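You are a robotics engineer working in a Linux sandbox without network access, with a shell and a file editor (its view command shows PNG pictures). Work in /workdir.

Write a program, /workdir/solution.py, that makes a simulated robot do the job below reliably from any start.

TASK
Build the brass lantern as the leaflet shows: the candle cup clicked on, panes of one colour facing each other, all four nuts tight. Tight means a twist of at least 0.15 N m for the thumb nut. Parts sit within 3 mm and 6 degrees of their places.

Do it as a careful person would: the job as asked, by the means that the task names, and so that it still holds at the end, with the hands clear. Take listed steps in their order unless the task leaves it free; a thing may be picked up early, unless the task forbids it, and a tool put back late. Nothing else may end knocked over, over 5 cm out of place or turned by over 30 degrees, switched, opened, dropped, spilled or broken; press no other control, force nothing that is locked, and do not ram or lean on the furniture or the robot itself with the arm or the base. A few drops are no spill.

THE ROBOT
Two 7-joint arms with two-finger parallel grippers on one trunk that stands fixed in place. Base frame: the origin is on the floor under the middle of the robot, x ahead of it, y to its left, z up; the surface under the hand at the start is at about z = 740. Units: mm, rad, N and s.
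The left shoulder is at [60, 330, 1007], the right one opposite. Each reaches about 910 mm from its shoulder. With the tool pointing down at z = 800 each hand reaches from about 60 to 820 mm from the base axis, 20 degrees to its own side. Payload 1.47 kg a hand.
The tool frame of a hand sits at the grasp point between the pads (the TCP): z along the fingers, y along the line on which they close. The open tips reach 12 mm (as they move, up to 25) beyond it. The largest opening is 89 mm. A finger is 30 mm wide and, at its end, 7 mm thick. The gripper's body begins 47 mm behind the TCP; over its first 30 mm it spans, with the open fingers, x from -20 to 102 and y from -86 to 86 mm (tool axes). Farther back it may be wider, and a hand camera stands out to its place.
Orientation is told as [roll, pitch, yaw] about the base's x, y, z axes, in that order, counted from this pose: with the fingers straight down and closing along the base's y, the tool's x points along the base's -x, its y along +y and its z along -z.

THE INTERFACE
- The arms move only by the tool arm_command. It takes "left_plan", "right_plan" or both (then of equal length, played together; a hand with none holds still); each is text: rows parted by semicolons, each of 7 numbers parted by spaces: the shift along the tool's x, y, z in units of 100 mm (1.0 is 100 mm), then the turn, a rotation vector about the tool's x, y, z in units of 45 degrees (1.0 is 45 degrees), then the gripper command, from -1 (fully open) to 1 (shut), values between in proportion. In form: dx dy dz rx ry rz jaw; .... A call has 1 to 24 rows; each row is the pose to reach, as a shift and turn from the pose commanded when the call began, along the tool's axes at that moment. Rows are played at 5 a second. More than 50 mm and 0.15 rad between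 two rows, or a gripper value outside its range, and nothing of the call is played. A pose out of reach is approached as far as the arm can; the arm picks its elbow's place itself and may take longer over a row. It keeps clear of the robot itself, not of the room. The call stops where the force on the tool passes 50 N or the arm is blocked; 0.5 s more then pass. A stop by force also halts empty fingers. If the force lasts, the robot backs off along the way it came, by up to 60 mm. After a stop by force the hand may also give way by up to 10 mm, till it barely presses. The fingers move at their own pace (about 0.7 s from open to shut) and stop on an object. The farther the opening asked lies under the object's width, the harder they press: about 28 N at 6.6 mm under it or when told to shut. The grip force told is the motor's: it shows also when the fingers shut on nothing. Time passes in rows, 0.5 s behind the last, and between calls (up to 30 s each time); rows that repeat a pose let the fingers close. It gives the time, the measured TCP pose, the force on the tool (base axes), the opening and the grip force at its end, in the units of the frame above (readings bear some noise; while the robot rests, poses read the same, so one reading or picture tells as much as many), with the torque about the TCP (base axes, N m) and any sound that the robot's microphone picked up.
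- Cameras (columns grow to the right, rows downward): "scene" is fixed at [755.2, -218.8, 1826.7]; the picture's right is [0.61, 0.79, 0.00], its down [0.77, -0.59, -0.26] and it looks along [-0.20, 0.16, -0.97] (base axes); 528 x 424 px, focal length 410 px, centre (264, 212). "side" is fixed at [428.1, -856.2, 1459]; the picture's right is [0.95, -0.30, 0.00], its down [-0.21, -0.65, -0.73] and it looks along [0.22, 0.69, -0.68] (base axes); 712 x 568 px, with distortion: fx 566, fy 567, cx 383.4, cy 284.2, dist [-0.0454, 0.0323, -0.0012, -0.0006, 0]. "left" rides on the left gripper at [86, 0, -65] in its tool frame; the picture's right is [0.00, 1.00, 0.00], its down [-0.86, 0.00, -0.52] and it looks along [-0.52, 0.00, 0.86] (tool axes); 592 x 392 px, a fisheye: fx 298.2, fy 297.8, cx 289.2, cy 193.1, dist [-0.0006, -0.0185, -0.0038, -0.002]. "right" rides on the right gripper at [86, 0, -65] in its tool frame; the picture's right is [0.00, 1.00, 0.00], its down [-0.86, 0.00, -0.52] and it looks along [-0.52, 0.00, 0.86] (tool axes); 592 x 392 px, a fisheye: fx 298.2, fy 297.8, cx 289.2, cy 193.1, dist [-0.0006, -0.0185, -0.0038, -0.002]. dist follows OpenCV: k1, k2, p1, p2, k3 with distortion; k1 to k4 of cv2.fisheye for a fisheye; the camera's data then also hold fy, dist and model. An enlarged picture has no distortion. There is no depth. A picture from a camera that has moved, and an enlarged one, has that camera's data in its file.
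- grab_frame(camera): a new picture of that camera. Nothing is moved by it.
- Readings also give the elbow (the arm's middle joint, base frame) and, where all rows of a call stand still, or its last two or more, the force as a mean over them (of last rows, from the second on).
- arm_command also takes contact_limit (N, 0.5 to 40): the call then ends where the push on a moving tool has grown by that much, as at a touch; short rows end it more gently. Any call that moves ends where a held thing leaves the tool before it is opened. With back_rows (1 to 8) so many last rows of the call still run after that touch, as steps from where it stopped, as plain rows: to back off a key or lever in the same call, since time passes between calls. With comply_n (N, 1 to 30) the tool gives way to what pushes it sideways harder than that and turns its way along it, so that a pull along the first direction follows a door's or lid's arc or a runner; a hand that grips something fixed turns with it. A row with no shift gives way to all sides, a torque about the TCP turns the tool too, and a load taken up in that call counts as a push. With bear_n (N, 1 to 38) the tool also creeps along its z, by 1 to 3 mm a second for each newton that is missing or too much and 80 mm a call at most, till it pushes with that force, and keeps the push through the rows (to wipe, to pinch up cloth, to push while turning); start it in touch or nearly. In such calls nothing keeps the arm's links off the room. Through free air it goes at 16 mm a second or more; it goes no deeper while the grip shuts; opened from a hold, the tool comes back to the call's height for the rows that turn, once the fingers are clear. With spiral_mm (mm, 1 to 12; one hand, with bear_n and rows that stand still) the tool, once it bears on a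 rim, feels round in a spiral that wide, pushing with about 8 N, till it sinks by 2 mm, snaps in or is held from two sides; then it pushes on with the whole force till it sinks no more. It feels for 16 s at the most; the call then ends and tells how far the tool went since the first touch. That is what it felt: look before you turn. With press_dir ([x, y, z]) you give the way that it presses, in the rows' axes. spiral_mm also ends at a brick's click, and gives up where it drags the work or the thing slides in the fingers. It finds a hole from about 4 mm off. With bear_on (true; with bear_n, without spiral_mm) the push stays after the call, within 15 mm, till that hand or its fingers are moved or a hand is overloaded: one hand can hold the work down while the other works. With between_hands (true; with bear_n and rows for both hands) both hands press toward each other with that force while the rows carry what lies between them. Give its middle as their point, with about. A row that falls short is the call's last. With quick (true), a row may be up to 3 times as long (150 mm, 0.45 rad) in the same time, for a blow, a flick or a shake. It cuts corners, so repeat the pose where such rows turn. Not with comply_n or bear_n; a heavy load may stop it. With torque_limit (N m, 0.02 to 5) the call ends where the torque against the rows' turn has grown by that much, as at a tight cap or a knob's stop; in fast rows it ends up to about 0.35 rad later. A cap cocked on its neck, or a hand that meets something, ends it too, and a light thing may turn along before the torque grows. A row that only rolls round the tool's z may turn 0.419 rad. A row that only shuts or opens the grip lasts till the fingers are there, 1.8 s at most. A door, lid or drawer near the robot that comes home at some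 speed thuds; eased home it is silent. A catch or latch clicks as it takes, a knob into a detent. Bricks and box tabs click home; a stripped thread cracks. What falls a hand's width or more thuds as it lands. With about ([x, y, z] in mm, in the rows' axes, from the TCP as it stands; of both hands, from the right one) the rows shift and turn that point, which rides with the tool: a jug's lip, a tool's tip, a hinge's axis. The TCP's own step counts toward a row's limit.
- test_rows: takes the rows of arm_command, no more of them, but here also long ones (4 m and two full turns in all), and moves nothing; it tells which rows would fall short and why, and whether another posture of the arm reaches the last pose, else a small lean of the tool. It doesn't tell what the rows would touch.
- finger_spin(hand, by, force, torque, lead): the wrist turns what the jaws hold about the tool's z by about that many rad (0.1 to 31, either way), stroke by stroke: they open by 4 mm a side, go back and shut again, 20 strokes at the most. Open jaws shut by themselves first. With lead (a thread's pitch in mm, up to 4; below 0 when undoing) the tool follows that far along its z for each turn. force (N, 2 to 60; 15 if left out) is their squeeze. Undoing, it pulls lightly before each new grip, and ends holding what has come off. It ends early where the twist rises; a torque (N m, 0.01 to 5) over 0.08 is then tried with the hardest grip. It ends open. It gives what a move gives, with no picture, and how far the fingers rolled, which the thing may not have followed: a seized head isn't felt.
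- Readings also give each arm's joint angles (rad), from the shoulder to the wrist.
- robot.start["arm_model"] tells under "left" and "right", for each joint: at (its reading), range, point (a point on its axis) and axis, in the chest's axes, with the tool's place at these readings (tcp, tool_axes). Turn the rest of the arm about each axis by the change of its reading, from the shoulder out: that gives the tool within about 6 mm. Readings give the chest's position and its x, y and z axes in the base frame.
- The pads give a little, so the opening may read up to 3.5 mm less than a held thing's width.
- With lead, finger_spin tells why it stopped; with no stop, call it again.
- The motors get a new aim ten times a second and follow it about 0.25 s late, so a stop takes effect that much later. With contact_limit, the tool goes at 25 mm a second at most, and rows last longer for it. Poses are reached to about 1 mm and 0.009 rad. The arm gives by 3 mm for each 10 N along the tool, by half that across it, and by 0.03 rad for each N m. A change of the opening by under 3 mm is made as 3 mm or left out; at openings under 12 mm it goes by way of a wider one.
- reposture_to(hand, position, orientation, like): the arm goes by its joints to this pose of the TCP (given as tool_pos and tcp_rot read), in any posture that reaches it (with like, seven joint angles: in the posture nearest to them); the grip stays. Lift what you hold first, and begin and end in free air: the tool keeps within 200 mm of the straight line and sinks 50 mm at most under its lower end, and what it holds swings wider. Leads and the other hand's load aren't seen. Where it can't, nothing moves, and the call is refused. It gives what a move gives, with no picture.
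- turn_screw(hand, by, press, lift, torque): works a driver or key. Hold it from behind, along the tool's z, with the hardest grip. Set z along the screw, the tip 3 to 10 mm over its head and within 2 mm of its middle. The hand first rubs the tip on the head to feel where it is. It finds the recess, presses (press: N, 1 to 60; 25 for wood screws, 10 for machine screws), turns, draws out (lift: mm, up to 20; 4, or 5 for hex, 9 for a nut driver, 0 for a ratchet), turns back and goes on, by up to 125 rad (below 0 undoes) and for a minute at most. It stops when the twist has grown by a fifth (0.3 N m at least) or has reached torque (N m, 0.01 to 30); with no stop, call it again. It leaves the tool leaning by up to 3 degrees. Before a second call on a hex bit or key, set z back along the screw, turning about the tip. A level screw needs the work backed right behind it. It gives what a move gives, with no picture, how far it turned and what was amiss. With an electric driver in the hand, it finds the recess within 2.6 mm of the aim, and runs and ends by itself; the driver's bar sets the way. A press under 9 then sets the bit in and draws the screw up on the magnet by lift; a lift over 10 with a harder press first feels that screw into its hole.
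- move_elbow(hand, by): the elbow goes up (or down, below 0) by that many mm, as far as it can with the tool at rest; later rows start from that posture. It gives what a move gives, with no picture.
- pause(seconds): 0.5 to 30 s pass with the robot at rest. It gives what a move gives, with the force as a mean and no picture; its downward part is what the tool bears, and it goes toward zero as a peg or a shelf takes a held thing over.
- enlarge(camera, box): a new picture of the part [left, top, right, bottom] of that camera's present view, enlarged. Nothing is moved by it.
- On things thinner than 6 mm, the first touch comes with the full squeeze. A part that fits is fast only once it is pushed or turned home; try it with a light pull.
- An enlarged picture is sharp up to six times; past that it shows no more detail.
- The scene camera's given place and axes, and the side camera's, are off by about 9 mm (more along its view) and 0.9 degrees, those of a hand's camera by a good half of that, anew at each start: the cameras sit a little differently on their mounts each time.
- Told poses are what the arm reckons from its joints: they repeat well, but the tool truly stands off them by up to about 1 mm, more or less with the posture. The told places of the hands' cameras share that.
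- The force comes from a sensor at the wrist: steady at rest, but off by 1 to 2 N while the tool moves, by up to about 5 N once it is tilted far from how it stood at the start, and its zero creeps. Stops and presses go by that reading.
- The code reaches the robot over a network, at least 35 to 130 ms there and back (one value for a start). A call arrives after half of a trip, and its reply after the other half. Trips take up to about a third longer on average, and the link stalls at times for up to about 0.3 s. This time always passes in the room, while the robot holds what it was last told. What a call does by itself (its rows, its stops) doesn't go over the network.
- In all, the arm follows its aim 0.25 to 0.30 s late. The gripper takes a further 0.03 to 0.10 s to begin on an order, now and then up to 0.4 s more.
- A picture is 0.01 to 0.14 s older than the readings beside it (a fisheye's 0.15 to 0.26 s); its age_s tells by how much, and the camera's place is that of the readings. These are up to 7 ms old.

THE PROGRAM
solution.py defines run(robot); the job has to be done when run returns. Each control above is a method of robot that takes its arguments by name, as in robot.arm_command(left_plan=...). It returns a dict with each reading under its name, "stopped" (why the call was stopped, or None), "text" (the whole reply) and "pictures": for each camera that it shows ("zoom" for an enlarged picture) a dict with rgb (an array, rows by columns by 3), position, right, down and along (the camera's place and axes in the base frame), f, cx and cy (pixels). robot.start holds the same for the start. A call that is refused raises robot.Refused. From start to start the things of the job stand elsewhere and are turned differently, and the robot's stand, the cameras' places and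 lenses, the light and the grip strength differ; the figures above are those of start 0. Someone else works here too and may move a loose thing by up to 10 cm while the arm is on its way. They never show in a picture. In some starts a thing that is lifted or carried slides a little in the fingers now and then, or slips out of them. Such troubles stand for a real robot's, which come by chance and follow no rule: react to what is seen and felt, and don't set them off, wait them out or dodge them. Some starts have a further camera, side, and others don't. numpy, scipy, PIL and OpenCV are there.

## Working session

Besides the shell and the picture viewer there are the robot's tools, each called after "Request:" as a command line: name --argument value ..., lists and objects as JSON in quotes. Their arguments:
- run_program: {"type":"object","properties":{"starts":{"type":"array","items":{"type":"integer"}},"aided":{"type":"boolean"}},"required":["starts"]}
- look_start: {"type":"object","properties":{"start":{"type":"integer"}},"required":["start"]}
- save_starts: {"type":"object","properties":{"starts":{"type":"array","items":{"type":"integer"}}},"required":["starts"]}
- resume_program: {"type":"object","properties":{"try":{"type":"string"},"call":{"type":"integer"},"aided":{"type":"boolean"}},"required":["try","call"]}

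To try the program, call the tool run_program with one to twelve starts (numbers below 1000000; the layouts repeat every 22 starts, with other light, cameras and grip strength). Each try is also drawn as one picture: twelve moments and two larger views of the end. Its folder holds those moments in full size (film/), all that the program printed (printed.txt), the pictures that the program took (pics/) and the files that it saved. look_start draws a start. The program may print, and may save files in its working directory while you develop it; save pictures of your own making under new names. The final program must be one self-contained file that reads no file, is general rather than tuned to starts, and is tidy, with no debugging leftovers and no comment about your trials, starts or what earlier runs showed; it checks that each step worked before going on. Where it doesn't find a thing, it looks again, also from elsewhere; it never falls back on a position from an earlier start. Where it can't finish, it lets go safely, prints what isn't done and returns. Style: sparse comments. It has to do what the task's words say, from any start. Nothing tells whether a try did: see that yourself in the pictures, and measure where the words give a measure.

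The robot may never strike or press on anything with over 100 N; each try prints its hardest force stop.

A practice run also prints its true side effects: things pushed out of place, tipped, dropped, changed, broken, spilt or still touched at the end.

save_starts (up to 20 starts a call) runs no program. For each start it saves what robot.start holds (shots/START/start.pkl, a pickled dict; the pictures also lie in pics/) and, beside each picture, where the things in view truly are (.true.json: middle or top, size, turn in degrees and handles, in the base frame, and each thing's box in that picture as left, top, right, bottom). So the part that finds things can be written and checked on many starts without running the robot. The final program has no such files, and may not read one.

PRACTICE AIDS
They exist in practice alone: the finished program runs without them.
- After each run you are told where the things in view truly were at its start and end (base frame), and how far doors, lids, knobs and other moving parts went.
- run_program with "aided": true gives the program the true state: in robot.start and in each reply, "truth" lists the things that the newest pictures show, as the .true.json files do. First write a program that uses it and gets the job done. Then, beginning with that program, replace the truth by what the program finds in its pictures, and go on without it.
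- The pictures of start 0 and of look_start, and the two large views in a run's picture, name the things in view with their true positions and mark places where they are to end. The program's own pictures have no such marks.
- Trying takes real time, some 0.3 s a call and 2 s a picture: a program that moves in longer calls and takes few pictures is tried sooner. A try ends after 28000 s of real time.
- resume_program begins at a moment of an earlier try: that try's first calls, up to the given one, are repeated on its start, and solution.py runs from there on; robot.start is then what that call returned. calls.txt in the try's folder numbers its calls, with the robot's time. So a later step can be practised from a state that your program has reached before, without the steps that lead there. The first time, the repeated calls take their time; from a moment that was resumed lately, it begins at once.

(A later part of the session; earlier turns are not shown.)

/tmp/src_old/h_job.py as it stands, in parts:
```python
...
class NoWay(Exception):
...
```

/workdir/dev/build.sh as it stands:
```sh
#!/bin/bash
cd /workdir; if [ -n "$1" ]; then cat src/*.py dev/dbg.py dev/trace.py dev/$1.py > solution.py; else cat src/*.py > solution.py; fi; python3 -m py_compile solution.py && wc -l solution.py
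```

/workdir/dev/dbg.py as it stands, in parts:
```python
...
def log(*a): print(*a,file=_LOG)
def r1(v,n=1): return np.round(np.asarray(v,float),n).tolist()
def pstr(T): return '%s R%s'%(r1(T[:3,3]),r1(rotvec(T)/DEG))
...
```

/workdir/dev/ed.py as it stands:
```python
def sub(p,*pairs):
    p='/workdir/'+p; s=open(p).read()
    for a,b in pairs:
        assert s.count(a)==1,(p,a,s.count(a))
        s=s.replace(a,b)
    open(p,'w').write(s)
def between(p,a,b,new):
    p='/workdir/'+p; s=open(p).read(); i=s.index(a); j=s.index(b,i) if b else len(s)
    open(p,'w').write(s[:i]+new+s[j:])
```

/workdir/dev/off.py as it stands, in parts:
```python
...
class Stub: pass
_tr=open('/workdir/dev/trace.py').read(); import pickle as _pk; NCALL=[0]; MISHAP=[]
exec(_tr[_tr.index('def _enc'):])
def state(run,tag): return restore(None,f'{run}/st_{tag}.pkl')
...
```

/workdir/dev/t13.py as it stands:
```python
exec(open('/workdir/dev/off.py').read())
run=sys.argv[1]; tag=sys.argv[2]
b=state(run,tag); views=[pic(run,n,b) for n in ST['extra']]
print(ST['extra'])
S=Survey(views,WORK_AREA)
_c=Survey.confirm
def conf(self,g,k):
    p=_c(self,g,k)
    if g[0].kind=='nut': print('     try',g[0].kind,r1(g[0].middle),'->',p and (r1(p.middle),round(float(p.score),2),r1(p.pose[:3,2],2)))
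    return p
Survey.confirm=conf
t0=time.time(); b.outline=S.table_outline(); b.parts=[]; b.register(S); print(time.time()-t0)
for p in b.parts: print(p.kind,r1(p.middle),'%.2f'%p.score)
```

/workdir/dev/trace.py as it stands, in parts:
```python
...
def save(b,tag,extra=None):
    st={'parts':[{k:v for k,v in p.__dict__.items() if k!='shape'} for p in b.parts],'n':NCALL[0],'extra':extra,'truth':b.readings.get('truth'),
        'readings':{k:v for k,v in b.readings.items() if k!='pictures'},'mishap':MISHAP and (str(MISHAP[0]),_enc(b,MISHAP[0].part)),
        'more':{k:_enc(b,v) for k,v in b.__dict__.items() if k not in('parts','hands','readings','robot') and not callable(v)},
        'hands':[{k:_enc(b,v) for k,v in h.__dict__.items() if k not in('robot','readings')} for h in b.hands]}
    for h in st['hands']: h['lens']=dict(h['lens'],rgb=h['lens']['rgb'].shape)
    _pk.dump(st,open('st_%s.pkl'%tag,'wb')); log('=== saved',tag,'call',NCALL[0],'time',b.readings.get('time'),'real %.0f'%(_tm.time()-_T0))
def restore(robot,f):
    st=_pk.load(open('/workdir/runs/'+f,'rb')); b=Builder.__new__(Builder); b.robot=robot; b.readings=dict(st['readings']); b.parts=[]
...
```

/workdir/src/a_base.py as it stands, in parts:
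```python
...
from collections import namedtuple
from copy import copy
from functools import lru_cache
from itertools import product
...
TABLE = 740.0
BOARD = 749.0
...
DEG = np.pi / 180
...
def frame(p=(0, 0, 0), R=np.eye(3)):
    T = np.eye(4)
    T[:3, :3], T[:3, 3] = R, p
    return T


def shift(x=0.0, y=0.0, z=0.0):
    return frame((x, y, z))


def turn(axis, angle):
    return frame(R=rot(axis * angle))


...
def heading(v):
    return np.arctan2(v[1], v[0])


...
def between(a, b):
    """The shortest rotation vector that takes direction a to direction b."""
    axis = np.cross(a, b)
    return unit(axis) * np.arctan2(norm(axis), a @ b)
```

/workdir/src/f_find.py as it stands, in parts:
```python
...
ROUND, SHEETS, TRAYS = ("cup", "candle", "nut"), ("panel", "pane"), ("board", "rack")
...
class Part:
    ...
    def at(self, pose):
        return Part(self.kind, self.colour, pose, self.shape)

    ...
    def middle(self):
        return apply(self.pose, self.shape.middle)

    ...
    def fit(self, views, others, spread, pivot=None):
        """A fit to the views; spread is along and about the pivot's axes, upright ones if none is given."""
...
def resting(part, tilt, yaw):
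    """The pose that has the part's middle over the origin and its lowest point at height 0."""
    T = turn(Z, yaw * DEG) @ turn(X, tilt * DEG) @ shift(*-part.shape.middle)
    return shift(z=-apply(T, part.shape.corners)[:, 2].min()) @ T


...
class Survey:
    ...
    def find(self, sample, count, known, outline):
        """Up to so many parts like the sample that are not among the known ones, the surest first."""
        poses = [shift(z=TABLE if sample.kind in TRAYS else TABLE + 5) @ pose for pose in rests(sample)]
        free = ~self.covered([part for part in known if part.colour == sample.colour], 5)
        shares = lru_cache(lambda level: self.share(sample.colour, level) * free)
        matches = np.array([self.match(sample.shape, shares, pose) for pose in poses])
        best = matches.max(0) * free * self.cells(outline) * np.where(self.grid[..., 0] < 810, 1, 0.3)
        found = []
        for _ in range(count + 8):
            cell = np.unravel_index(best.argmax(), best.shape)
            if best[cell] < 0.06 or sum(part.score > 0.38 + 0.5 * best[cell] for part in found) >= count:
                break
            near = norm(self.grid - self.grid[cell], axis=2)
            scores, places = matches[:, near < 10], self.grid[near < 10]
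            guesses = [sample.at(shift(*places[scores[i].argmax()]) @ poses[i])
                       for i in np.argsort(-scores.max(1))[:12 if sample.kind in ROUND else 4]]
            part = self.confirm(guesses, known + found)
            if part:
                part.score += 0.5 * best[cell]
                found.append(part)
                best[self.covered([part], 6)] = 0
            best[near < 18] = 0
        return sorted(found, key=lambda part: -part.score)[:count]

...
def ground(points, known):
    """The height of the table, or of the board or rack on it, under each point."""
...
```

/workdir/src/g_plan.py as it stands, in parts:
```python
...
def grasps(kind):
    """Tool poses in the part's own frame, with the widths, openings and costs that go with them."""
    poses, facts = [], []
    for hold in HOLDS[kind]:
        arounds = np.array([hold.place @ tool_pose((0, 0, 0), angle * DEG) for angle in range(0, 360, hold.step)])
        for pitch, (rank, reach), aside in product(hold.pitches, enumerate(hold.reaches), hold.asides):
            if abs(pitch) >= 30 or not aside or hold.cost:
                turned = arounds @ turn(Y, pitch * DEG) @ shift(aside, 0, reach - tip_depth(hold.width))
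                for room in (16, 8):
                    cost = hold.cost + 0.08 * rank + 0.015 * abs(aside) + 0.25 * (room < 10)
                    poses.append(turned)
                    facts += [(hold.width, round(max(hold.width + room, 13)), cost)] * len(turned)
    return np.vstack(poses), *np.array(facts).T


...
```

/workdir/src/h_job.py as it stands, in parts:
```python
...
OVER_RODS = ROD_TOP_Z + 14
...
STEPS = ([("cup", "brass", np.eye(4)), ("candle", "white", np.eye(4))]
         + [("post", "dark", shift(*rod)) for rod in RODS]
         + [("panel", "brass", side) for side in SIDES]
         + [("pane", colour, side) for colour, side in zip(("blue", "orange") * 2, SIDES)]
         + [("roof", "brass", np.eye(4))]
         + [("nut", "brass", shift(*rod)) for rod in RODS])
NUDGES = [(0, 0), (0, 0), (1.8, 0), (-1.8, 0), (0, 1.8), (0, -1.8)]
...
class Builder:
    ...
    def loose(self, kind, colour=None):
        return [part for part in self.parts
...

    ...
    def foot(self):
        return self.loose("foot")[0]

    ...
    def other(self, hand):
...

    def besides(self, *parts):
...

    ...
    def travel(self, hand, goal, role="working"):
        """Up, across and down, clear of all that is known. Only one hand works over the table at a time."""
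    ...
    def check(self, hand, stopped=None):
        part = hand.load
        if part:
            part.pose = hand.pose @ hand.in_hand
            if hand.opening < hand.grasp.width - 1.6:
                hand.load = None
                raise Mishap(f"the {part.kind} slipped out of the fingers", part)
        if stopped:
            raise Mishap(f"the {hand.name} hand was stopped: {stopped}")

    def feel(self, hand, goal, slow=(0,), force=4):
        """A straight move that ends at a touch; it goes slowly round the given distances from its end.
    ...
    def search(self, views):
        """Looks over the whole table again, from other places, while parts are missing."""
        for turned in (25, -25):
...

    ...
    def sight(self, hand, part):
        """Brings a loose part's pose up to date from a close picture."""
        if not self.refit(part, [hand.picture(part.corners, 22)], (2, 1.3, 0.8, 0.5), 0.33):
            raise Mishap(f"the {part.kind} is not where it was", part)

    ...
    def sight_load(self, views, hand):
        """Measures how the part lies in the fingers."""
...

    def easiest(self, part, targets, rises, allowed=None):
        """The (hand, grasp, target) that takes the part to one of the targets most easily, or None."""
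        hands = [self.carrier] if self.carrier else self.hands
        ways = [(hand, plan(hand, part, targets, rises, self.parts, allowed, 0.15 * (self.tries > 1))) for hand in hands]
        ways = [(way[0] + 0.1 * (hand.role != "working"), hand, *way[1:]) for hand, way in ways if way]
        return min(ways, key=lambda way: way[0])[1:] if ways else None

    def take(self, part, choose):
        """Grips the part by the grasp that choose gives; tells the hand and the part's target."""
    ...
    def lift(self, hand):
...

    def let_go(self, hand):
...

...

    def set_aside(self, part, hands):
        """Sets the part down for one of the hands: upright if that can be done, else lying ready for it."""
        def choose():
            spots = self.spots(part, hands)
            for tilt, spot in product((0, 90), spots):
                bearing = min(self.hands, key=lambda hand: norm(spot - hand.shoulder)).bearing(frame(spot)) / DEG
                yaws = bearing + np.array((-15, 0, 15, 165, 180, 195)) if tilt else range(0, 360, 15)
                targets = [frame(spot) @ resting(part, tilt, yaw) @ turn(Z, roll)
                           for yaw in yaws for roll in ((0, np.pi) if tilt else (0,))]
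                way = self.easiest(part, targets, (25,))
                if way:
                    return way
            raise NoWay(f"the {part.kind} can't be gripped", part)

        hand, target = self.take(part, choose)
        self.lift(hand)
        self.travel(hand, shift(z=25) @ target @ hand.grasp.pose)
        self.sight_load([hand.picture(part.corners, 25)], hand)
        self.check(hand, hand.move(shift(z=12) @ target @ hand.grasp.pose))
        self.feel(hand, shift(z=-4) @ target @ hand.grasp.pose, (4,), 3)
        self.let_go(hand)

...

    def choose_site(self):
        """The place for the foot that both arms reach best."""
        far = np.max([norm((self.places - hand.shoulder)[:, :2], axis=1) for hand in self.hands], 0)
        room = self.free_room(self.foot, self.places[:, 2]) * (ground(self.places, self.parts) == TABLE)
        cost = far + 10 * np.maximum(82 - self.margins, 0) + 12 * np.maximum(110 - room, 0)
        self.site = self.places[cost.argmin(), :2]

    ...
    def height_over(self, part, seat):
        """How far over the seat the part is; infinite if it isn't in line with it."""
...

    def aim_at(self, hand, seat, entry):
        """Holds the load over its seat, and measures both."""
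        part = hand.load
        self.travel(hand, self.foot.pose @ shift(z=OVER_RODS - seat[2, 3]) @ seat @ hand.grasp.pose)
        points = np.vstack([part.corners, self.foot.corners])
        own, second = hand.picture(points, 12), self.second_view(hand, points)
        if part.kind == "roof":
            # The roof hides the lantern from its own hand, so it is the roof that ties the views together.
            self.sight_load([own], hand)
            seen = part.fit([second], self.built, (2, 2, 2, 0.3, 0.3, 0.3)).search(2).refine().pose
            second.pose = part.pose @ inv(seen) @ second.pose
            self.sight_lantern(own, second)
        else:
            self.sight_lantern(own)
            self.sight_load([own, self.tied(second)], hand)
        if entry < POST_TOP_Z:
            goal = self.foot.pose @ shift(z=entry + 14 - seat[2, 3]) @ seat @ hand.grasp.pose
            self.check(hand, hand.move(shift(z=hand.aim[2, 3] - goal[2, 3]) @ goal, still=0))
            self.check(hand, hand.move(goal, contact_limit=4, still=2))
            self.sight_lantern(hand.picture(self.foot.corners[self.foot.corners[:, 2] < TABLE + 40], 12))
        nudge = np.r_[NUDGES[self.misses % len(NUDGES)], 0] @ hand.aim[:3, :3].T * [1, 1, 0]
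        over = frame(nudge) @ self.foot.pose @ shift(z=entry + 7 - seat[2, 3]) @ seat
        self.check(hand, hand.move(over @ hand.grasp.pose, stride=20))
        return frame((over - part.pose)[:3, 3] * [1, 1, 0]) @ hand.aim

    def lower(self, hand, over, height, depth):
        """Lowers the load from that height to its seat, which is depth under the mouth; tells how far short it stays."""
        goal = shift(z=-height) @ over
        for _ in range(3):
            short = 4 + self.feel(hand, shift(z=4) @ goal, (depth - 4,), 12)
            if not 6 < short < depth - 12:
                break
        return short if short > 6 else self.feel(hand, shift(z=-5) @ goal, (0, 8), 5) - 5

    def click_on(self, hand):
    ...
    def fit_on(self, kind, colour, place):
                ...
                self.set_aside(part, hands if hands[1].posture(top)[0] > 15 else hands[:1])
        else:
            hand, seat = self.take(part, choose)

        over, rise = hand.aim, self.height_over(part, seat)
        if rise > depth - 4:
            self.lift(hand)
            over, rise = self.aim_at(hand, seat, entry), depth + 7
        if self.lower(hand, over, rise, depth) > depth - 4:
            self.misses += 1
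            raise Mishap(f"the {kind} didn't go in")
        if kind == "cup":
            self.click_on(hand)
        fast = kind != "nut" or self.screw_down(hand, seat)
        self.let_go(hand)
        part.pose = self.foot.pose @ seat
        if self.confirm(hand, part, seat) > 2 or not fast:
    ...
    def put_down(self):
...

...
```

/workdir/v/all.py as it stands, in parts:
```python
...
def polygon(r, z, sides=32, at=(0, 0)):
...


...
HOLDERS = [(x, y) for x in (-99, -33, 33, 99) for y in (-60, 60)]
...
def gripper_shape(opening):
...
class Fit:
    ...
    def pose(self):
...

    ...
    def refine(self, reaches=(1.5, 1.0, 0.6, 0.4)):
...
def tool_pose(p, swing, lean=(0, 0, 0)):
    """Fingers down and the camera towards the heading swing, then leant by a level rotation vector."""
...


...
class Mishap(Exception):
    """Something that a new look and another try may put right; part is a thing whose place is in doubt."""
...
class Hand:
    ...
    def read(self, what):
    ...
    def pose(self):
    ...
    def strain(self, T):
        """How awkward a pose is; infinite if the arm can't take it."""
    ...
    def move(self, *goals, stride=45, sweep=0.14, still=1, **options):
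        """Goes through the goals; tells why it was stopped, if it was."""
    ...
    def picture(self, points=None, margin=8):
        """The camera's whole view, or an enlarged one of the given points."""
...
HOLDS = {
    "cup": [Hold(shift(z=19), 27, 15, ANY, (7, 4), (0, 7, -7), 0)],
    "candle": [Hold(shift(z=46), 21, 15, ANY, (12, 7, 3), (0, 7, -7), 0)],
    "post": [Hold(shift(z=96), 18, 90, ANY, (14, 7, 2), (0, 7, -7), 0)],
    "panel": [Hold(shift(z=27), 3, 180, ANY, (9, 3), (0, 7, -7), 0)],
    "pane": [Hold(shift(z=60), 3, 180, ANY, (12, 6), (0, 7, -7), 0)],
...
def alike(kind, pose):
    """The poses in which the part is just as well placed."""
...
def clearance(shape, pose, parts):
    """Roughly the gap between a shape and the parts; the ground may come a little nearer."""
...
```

View /workdir/v/a.png

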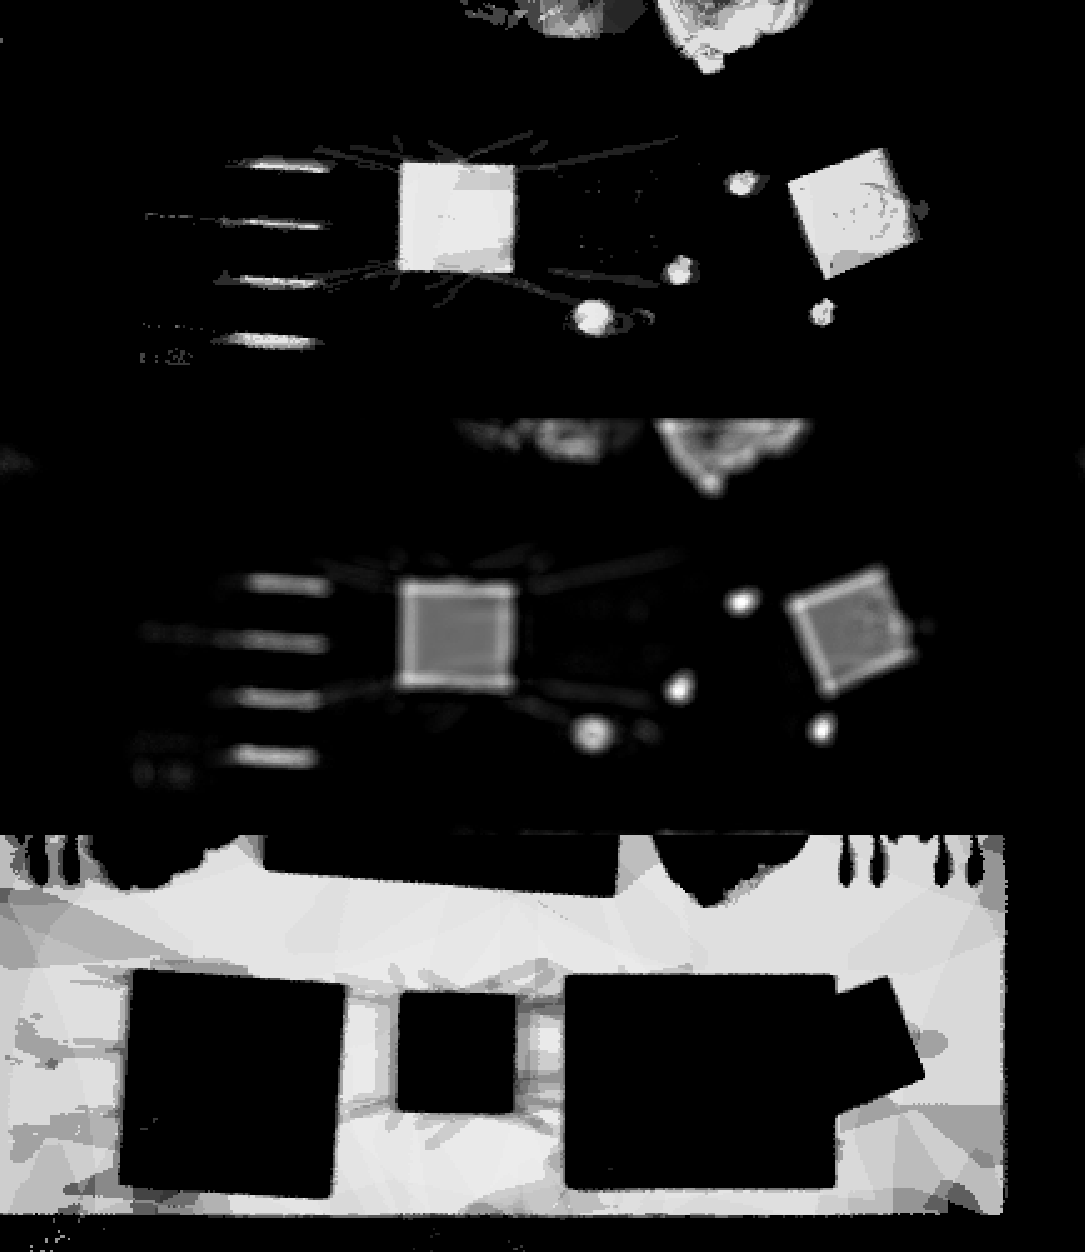

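```bash
cd /workdir; python3 - <<'E'
exec(open('/workdir/dev/ed.py').read())
sub('src/f_find.py',('np.where(self.grid[..., 0] < 810, 1, 0.3)','np.interp(self.grid[..., 0], (810, 920), (1, 0.4))'),
('for _ in range(count + 8):','for _ in range(count + 12):'))
sub('src/h_job.py',
('''            if hand.opening < hand.grasp.width - 1.6:
''','''            if hand.opening < 0.3 * hand.grasp.width:
'''),
('''(2, 1.3, 0.8, 0.5), 0.33)''','''(2, 1.3, 0.8, 0.5), 0.4)'''),
('''    def easiest(self, part, targets, rises, allowed=None):''','''    def easiest(self, part, targets, rises, **wishes):'''),
('''self.parts, allowed, 0.15 * (self.tries > 1))) for''','''self.parts, tries=self.tries, **wishes)) for'''))
between('src/h_job.py','    def set_aside','    def choose_site','''    def ready(self, part, pose, hands):
        """Whether a hand could reach in over the top end of the lying part, as it must to stand it up."""
        axis, place = pose[:3, 2], (pose @ HOLDS[part.kind][0].place)[:3, 3]
        picks = [tool_pose(place + 25 * Z, heading(axis) + flip, 50 * DEG * np.cross(Z, axis)) for flip in (0, np.pi)]
        return any(min(hand.strain(T) for hand in hands) < 1.5 and clearance(gripper_shape(40), T, self.besides(part)) > 8
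                   for T in picks)

    def havens(self, part, hands):
        """Groups of poses, with their costs, in which the part can be left for one of the hands; the best first."""
        if part.kind in SHEETS:
            slots = [self.loose("rack")[0].pose @ shift(x, y, BOARD - TABLE) @ turn(Z, np.pi / 2) for x, y in HOLDERS]
            sheets = [other.middle for other in self.besides(part) if other.kind in SHEETS]
            yield [(pose, min(norm(slot[:3, 3] - hand.shoulder) for hand in hands) / 100) for slot in slots
                   if all(norm((middle - slot[:3, 3])[:2]) > 55 for middle in sheets) for pose in alike(part.kind, slot)]
            return
        spots = list(enumerate(self.spots(part, hands)))
        yield [(frame(spot) @ resting(part, 0, yaw), 0.1 * rank) for rank, spot in spots for yaw in range(0, 360, 15)]
        lying = [(frame(spot) @ resting(part, 90, yaw), 0.1 * rank) for rank, spot in spots for yaw in range(0, 360, 20)]
        lying = [(pose, cost + 2 * (not self.ready(part, pose, hands))) for pose, cost in lying]
        yield [(pose @ turn(Z, roll), cost) for pose, cost in lying for roll in (0, np.pi)]

    def set_aside(self, part, hands):
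        def choose():
            for group in filter(None, self.havens(part, hands)):
                targets, extra = zip(*group)
                way = self.easiest(part, targets, (28,), extra=extra)
                if way:
                    return way
            raise NoWay(f"the {part.kind} can't be gripped", part)

        hand, target = self.take(part, choose)
        self.lift(hand)
        self.travel(hand, shift(z=28) @ target @ hand.grasp.pose)
        view = hand.picture(np.vstack([part.corners, part.at(target).corners]), 20)
        self.sight_load([view], hand)
        if part.kind in SHEETS:
            rack = self.loose("rack")[0]
            seen = rack.fit([view], self.parts, (2, 2, 0.5, 0.1, 0.1, 0.3), frame(target[:3, 3])).search(1.5).refine().pose
            target = frame(self.nudge(hand)) @ seen @ inv(rack.pose) @ target
        self.check(hand, hand.move(shift(z=20) @ target @ hand.grasp.pose))
        if self.feel(hand, shift(z=-4) @ target @ hand.grasp.pose, (4, 18), 4) > 11:
            self.misses += 1
            raise Mishap(f"the {part.kind} met something on its way down")
        self.let_go(hand)

    def nudge(self, hand):
        """A small level shift, another one after each miss."""
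        return hand.aim[:3, :2] @ NUDGES[self.misses % len(NUDGES)] * [1, 1, 0]

    # ------------------------------------------------------------ building

    def secure_nuts(self):
        """Moves the nuts that lie on the brink of the board, from where they could roll off the table."""
        self.put_down()
        for nut in sorted(self.loose("nut"), key=lambda nut: nut.middle[0]):
            under = ground(nut.middle + polygon(14, 0, 8), self.parts)
            if np.ptp(under) > 0 and nut.middle[2] > TABLE + 17 and nut.pose[2, 2] < 0.95:
                with suppress(NoWay):
                    self.set_aside(nut, self.hands)

''')
sub('src/h_job.py',
('''        nudge = np.r_[NUDGES[self.misses % len(NUDGES)], 0] @ hand.aim[:3, :3].T * [1, 1, 0]
        over = frame(nudge) @''','''        over = frame(self.nudge(hand)) @'''),
('''    def lower(self, hand, over, height, depth):
        """Lowers the load from that height to its seat, which is depth under the mouth; tells how far short it stays."""
        goal = shift(z=-height) @ over
        for _ in range(3):
            short = 4 + self.feel(hand, shift(z=4) @ goal, (depth - 4,), 12)
            if not 6 < short < depth - 12:
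                break
        return short if short > 6 else self.feel(hand, shift(z=-5) @ goal, (0, 8), 5) - 5
''','''    def lower(self, hand, goal, depth, gap):
        """Lowers the load to the goal, depth under the mouth, or to the gap over it; tells how far short it stays."""
        first = max(gap, 4)
        for _ in range(3):
            short = first + self.feel(hand, shift(z=first) @ goal, (depth - first,), 12)
            if not first + 2 < short < depth - 12:
                break
        return short if gap or short > 6 else self.feel(hand, shift(z=-5) @ goal, (0, 8), 5) - 5
'''),
('''        def choose():
            way = self.easiest(part, [self.foot.pose @ seat for seat in seats], (OVER_RODS - height,),
                               from_above if kind == "nut" else None)
            if not way:
                raise NoWay(f"the {kind} can't be taken to its place", part)
            return way[0], way[1], inv(self.foot.pose) @ way[2]
''','''        # With a safe grip on a panel the hand would meet the candle, so the panel slides the last of its way alone.
        gap = 6 * (kind == "panel" and self.height_over(part, seats[0]) > depth - 4)

        def choose():
            base = self.foot.pose @ shift(z=gap)
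            way = self.easiest(part, [base @ seat for seat in seats], (OVER_RODS - height - gap,),
                               allowed=from_above if kind == "nut" else None)
            if not way:
                raise NoWay(f"the {kind} can't be taken to its place", part)
            return way[0], way[1], inv(base) @ way[2]
'''),
('''        if self.lower(hand, over, rise, depth) > depth - 4:''','''        if self.lower(hand, shift(z=-rise) @ over, depth, gap) > depth - 4:'''))
sub('src/a_base.py',('from copy import copy\n','from contextlib import suppress\nfrom copy import copy\n'))
sub('dev/trace.py',("""'real %.0f'%(_tm.time()-_T0))
def restore""","""'real %.0f'%(_tm.time()-_T0),'cpu %.0f rss %d'%(_tm.process_time(),__import__('resource').getrusage(0).ru_maxrss/1024))
def restore"""))
E
cat > dev/e6.py <<'E'
def _quick(self,hand,seat):
    hand.load,hand.width=None,hand.grasp.opening; return True
Builder.screw_down=_quick
_cf=Builder.confirm
def _cq(self,hand,part,seat):
    r=_cf(self,hand,part,seat); return 0 if part.kind=='nut' else r
Builder.confirm=_cq
_run=run
def run(robot):
    try: _run(robot)
    except Exception as e:
        log(_tb.format_exc()); print(_tb.format_exc()[-500:])
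E
cat > dev/t15.py <<'E'
exec(open('/workdir/dev/off.py').read())
def show(way): 
    if not way: return None
    h,g,t=way; return h.name,pstr(g.pose),g.opening,'target',r1(t[:3,3]),r1(t[:3,2],2),'tool z',r1((t@g.pose)[:3,2],2)
def aside(b,part,hands):
    for group in filter(None,b.havens(part,hands)):
        t0=time.time(); targets,extra=zip(*group); way=b.easiest(part,targets,(28,),extra=extra)
        print('   ',part.kind,r1(part.middle),r1(part.pose[:3,2],2),show(way),way and r1((part.pose@way[1].pose)[:3,2],2),'%.1fs'%(time.time()-t0))
        if way: return way
def level(b):
    for p in b.parts:
        if p.kind in TRAYS: p.pose=shift(*p.pose[:2,3],TABLE)@turn(Z,heading(p.pose[:3,0]))
if __name__=='__main__':
  for run,tag in (('013_start0','sec0'),('013_start0','fit15'),('013_start2','sec0'),('013_start3','sec0'),('013_start3','fit15'),('013_start4','sec0')):
    b=state(run,tag); level(b); print(run,tag)
    if run=='013_start2':
        n=b.loose('nut')[-1]; n.pose=shift(865,-269,TABLE)@resting(n,90,183)
    for nut in b.loose('nut'): aside(b,nut,b.hands)
  b=state('013_start4','fit12'); level(b); aside(b,b.loose('pane','blue')[0],b.hands[1:])
  for tag in ('fit6','fit7','fit8','fit9'):
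    b=state('013_start4',tag); level(b); k,c,place=STEPS[len(b.built)]
    for gap in (6,0):
        print(tag,gap,show(b.easiest(b.loose('panel')[0],[b.foot.pose@shift(z=gap)@s for s in alike(k,shift(z=24)@place)],(OVER_RODS-24-gap,))))
E
python3 dev/t15.py
```

```text
013_start0 sec0
    nut [622.8, -550.1, 752.3] [-0.1, -0.99, -0.0] ('right', '[0.0, 19.0, 29.0] R[90.7, -90.7, 52.4]', 41, 'target', [620.0, -600.0, 740.0], [0.0, 0.0, 1.0], 'tool z', [0.43, 0.75, -0.5]) [0.05, 0.5, -0.87] 0.2s
    nut [548.0, -534.9, 753.5] [0.35, 0.55, 0.76] ('right', '[-5.5, 9.5, 37.0] R[76.4, 132.3, -20.5]', 41, 'target', [548.0, -606.0, 740.0], [0.0, 0.0, 1.0], 'tool z', [-0.48, -0.13, -0.87]) [-0.28, -0.08, -0.96] 0.4s
    nut [634.5, -331.5, 761.5] [0.18, 0.98, -0.01] None None 0.2s
    nut [634.5, -331.5, 761.5] [0.18, 0.98, -0.01] ('right', '[0.0, 18.7, 14.7] R[61.9, 61.9, -73.7]', 41, 'target', [708.6, -407.4, 761.3], [-0.64, -0.77, 0.0], 'tool z', [-0.11, -0.13, -0.98]) [0.03, 0.16, -0.99] 0.3s
    nut [792.7, -391.1, 755.0] [-0.01, 0.0, 1.0] ('right', '[-2.8, 0.0, 33.8] R[179.3, 0.0, 15.7]', 41, 'target', [698.0, -402.0, 749.0], [0.0, 0.0, 1.0], 'tool z', [0.17, 0.0, -0.98]) [0.18, -0.0, -0.98] 0.4s
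013_start0 fit15
    nut [622.8, -550.1, 752.3] [-0.1, -0.99, -0.0] ('right', '[0.0, 19.0, 29.0] R[90.7, -90.7, 52.4]', 41, 'target', [620.0, -600.0, 740.0], [0.0, 0.0, 1.0], 'tool z', [0.43, 0.75, -0.5]) [0.05, 0.5, -0.87] 0.1s
    nut [548.0, -534.9, 753.5] [0.35, 0.55, 0.76] ('right', '[-5.5, 9.5, 37.0] R[76.4, 132.3, -20.5]', 41, 'target', [548.0, -606.0, 740.0], [0.0, 0.0, 1.0], 'tool z', [-0.48, -0.13, -0.87]) [-0.28, -0.08, -0.96] 0.4s
    nut [685.5, -378.3, 762.1] [-0.19, 0.98, 0.0] ('right', '[0.0, 16.8, 32.6] R[104.1, 104.1, -37.9]', 41, 'target', [686.0, -378.0, 749.0], [0.0, 0.0, 1.0], 'tool z', [0.0, 0.64, -0.77]) [0.14, -0.75, -0.64] 0.2s
    nut [792.7, -391.1, 755.0] [-0.01, 0.0, 1.0] ('right', '[-2.8, 0.0, 33.8] R[179.3, 0.0, 15.7]', 41, 'target', [680.0, -474.0, 749.0], [0.0, 0.0, 1.0], 'tool z', [0.17, -0.04, -0.98]) [0.18, -0.0, -0.98] 0.3s
013_start2 sec0
    nut [615.2, -235.5, 760.0] [-0.9, 0.44, -0.0] ('right', '[0.0, 20.7, 25.5] R[83.7, -83.7, 58.6]', 41, 'target', [602.0, -270.0, 749.0], [0.0, 0.0, 1.0], 'tool z', [0.0, 0.94, -0.34]) [0.31, -0.15, -0.94] 0.1s
    nut [565.6, -405.9, 761.8] [-0.87, 0.49, -0.0] None None 0.2s
    nut [565.6, -405.9, 761.8] [-0.87, 0.49, -0.0] ('right', '[0.0, 16.0, 18.0] R[69.3, 69.3, -69.3]', 41, 'target', [607.6, -387.5, 761.3], [-0.34, 0.94, 0.0], 'tool z', [0.0, 0.0, -1.0]) [0.0, -0.0, -1.0] 0.2s
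    nut [718.4, -309.3, 762.0] [-0.52, 0.85, 0.0] None None 0.2s
    nut [718.4, -309.3, 762.0] [-0.52, 0.85, 0.0] ('right', '[0.0, 16.0, 18.0] R[69.3, 69.3, -69.3]', 41, 'target', [708.6, -299.4, 761.3], [-0.64, -0.77, 0.0], 'tool z', [-0.0, 0.0, -1.0]) [-0.0, 0.0, -1.0] 0.2s
    nut [865.0, -269.0, 752.3] [-0.05, 1.0, 0.0] None None 0.1s
    nut [865.0, -269.0, 752.3] [-0.05, 1.0, 0.0] ('right', '[13.6, 17.0, 16.5] R[-20.5, -116.4, 116.4]', 49, 'target', [642.6, -354.6, 761.3], [-0.64, 0.77, 0.0], 'tool z', [0.26, 0.22, -0.94]) [0.34, 0.02, -0.94] 0.1s
013_start3 sec0
    nut [683.9, -448.6, 752.4] [-0.3, -0.95, -0.0] ('right', '[0.0, 19.1, 29.5] R[97.5, -97.5, 45.5]', 41, 'target', [674.0, -498.0, 740.0], [0.0, 0.0, 1.0], 'tool z', [-0.0, -0.77, -0.64]) [0.2, 0.61, -0.77] 0.1s
    nut [810.0, -238.6, 752.9] [-0.44, -0.9, 0.01] ('right', '[0.0, 16.8, 32.6] R[104.1, 104.1, -37.9]', 41, 'target', [656.0, -540.0, 740.0], [0.0, 0.0, 1.0], 'tool z', [0.17, 0.62, -0.77]) [0.33, 0.68, -0.65] 0.1s
    nut [554.0, -476.8, 753.4] [-0.62, 0.79, -0.0] ('right', '[0.0, 19.0, 29.0] R[90.7, -90.7, 52.4]', 41, 'target', [578.0, -498.0, 740.0], [0.0, 0.0, 1.0], 'tool z', [0.0, 0.87, -0.5]) [0.31, -0.4, -0.86] 0.1s
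    nut [522.3, -247.2, 760.3] [0.9, -0.19, 0.39] ('right', '[0.0, 16.8, 32.6] R[104.1, -104.1, 37.9]', 41, 'target', [584.0, -390.0, 749.0], [0.0, 0.0, 1.0], 'tool z', [0.32, 0.56, -0.77]) [-0.45, 0.07, -0.89] 0.5s
013_start3 fit15
    nut [683.9, -448.6, 752.4] [-0.3, -0.95, -0.0] ('right', '[0.0, 19.1, 29.5] R[97.5, -97.5, 45.5]', 41, 'target', [674.0, -498.0, 740.0], [0.0, 0.0, 1.0], 'tool z', [-0.0, -0.77, -0.64]) [0.2, 0.61, -0.77] 0.2s
    nut [810.0, -238.6, 752.9] [-0.44, -0.9, 0.01] ('right', '[0.0, 16.8, 32.6] R[104.1, 104.1, -37.9]', 41, 'target', [698.0, -282.0, 749.0], [0.0, 0.0, 1.0], 'tool z', [-0.0, -0.64, -0.77]) [0.33, 0.68, -0.65] 0.2s
    nut [554.0, -476.8, 753.4] [-0.62, 0.79, -0.0] ('right', '[0.0, 19.0, 29.0] R[90.7, -90.7, 52.4]', 41, 'target', [578.0, -498.0, 740.0], [0.0, 0.0, 1.0], 'tool z', [0.0, 0.87, -0.5]) [0.31, -0.4, -0.86] 0.1s
    nut [584.0, -390.0, 766.4] [-0.0, 0.0, 1.0] ('right', '[0.0, 0.0, 34.0] R[23.5, 178.5, 0.0]', 41, 'target', [602.0, -390.0, 749.0], [0.0, 0.0, 1.0], 'tool z', [0.0, 0.0, -1.0]) [0.0, -0.0, -1.0] 0.7s
013_start4 sec0
    nut [726.1, -382.1, 761.6] [0.38, -0.93, 0.0] None None 0.1s
    nut [726.1, -382.1, 761.6] [0.38, -0.93, 0.0] ('right', '[0.0, 16.0, 18.0] R[69.3, -69.3, 69.3]', 41, 'target', [692.0, -403.5, 761.3], [0.0, -1.0, 0.0], 'tool z', [-0.0, 0.0, -1.0]) [0.0, -0.0, -1.0] 0.1s
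    nut [569.3, -625.2, 753.5] [-0.59, -0.06, -0.81] None None 0.1s
    nut [569.3, -625.2, 753.5] [-0.59, -0.06, -0.81] ('right', '[0.0, 19.1, 6.5] R[39.0, 39.0, -83.7]', 41, 'target', [566.4, -663.5, 752.3], [0.34, 0.94, 0.0], 'tool z', [0.22, 0.6, -0.77]) [0.24, 0.02, -0.97] 0.1s
    nut [605.3, -386.9, 761.6] [-0.0, 1.0, -0.0] None None 0.2s
    nut [605.3, -386.9, 761.6] [-0.0, 1.0, -0.0] ('right', '[0.0, 16.0, 18.0] R[69.3, 69.3, -69.3]', 41, 'target', [619.6, -435.5, 761.3], [-0.34, 0.94, 0.0], 'tool z', [0.0, 0.0, -1.0]) [-0.0, -0.0, -1.0] 0.2s
    nut [593.3, -536.1, 761.0] [0.9, -0.44, -0.0] None None 0.1s
    nut [593.3, -536.1, 761.0] [0.9, -0.44, -0.0] ('right', '[0.0, 16.0, 18.0] R[69.3, -69.3, 69.3]', 41, 'target', [572.4, -518.5, 761.3], [0.34, -0.94, 0.0], 'tool z', [-0.0, -0.0, -1.0]) [-0.0, 0.0, -1.0] 0.1s
    pane [743.1, 225.1, 783.9] [-0.05, -0.0, 1.0] ('left', '[1.1, -0.0, 72.5] R[-0.0, -175.0, -0.0]', 19, 'target', [543.9, 110.4, 749.0], [0.0, 0.0, 1.0], 'tool z', [-0.0, -0.09, -1.0]) [0.05, -0.08, -1.0] 0.1s
fit6 6 ('left', '[0.0, 0.0, 48.6] R[0.0, 180.0, 0.0]', 19, 'target', [525.9, -30.1, 770.2], [-0.0, -0.0, 1.0], 'tool z', [0.0, 0.0, -1.0])
fit6 0 ('left', '[0.0, 0.0, 48.6] R[0.0, 180.0, 0.0]', 19, 'target', [525.9, -30.1, 764.2], [-0.0, -0.0, 1.0], 'tool z', [0.0, 0.0, -1.0])
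fit7 6 ('left', '[0.0, 0.0, 48.6] R[0.0, 180.0, 0.0]', 19, 'target', [536.5, -100.4, 770.0], [-0.0, -0.0, 1.0], 'tool z', [0.0, 0.0, -1.0])
fit7 0 ('left', '[0.0, 0.0, 48.6] R[0.0, 180.0, 0.0]', 19, 'target', [536.5, -100.4, 764.0], [-0.0, -0.0, 1.0], 'tool z', [0.0, 0.0, -1.0])
fit8 6 ('left', '[0.0, 0.0, 48.6] R[0.0, 180.0, 0.0]', 19, 'target', [606.1, -88.7, 770.6], [-0.0, -0.0, 1.0], 'tool z', [0.0, 0.0, -1.0])
fit8 0 ('left', '[0.0, 0.0, 48.6] R[0.0, 180.0, 0.0]', 19, 'target', [606.1, -88.7, 764.6], [-0.0, -0.0, 1.0], 'tool z', [0.0, 0.0, -1.0])
fit9 6 ('left', '[1.4, -0.0, 42.5] R[-0.0, -175.0, -0.0]', 19, 'target', [597.1, -19.6, 770.6], [-0.0, -0.0, 1.0], 'tool z', [0.07, -0.05, -1.0])
fit9 0 ('left', '[1.4, -0.0, 42.5] R[-0.0, -175.0, -0.0]', 19, 'target', [597.1, -19.6, 764.6], [-0.0, -0.0, 1.0], 'tool z', [0.07, -0.05, -1.0])
```

```bash
cd /workdir; python3 - <<'E'
exec(open('/workdir/dev/ed.py').read())
sub('src/g_plan.py',('for pitch, (rank, reach), aside in product(hold.pitches, enumerate(hold.reaches), hold.asides):','for pitch, reach, aside in product(hold.pitches, hold.reaches, hold.asides):'),
('hold.cost + 0.08 * rank +','hold.cost + 0.03 * (hold.reaches[0] - reach) +'))
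sub('src/h_job.py',('gap = 6 * (kind','gap = 8 * (kind'))
E
sed -i 's/for gap in (6,0)/for gap in (8,)/' dev/t15.py; python3 dev/t15.py | tail -4; /usr/bin/env bash -c 'time python3 -c "
import resource,runpy,sys
sys.argv=[\"x\",\"013_start2\",\"reg26\"]
exec(open(\"/workdir/dev/t13.py\").read()); print(resource.getrusage(0).ru_maxrss/1024)"' | grep -v "post\|pane"; free -m; dev/build.sh e6; df -h /workdir | tail -1; du -sh runs
```

```text
fit6 8 ('left', '[0.0, 0.0, 42.6] R[0.0, 180.0, 0.0]', 19, 'target', [525.9, -30.1, 772.2], [-0.0, -0.0, 1.0], 'tool z', [0.0, 0.0, -1.0])
fit7 8 ('left', '[0.0, 0.0, 42.6] R[0.0, 180.0, 0.0]', 19, 'target', [536.5, -100.4, 772.0], [-0.0, -0.0, 1.0], 'tool z', [0.0, 0.0, -1.0])
fit8 8 ('left', '[0.0, 0.0, 42.6] R[0.0, 180.0, 0.0]', 19, 'target', [606.1, -88.7, 772.6], [-0.0, -0.0, 1.0], 'tool z', [0.0, 0.0, -1.0])
fit9 8 ('left', '[1.4, -0.0, 42.5] R[-0.0, -175.0, -0.0]', 19, 'target', [597.1, -19.6, 772.6], [-0.0, -0.0, 1.0], 'tool z', [0.07, -0.05, -1.0])
[5, 7, 9, 11, 13, 16, 18, 20, 22, 24, 26]
     try nut [719.0, -309.0, 762.9] -> ([719.3, -308.8, 759.6], 0.32, [-0.52, 0.85, 0.01])
     try nut [563.0, -408.0, 759.8] -> ([565.4, -406.3, 760.5], 0.32, [-0.87, 0.49, 0.0])
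     try nut [611.0, -231.0, 761.3] -> ([615.4, -234.6, 759.6], 0.33, [-0.9, 0.44, -0.0])
     try nut [863.0, -273.0, 752.3] -> ([865.3, -269.1, 750.5], 0.33, [-0.06, 1.0, 0.01])
     try nut [893.0, -300.0, 752.3] -> None
     try nut [893.0, -312.0, 752.3] -> None
     try nut [527.0, 276.0, 759.8] -> None
     try nut [893.0, -246.0, 752.3] -> None
     try nut [524.0, 249.0, 759.8] -> None
     try nut [890.0, -291.0, 753.9] -> None
12.826622724533081
board [644.6, -259.4, 762.5] 0.84
rack [641.9, 302.2, 751.5] 0.61
foot [678.7, 32.9, 815.7] 0.72
roof [685.3, -449.0, 781.8] 0.81
candle [684.8, -205.4, 776.9] 0.99
cup [560.0, -129.3, 761.2] 0.74
nut [615.4, -234.6, 759.6] 0.67
nut [719.3, -308.8, 759.6] 0.66
nut [565.4, -406.3, 760.5] 0.66
nut [865.3, -269.1, 750.5] 0.52
263.93359375
               total        used        free      shared  buff/cache   available
Mem:            3984         339        3550          13         318        3644
Swap:              0           0           0
1851 solution.py
/dev/vda        252G  2.4G   79G   3% /
862M	runs
real	0m13.559s
user	0m13.626s
sys	0m0.108s
```

```bash
cd /workdir; ls; wc -l src/*.py solution.py; free -m
```

```text
__pycache__
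dev
pics
runs
shots
solution.py
src
start0
v
    76 src/a_base.py
    82 src/b_shape.py
   136 src/c_parts.py
   200 src/d_fit.py
   220 src/e_hand.py
   233 src/f_find.py
   146 src/g_plan.py
   609 src/h_job.py
  1851 solution.py
  3553 total
               total        used        free      shared  buff/cache   available
Mem:            3984         338        3551          13         319        3646
Swap:              0           0           0
```

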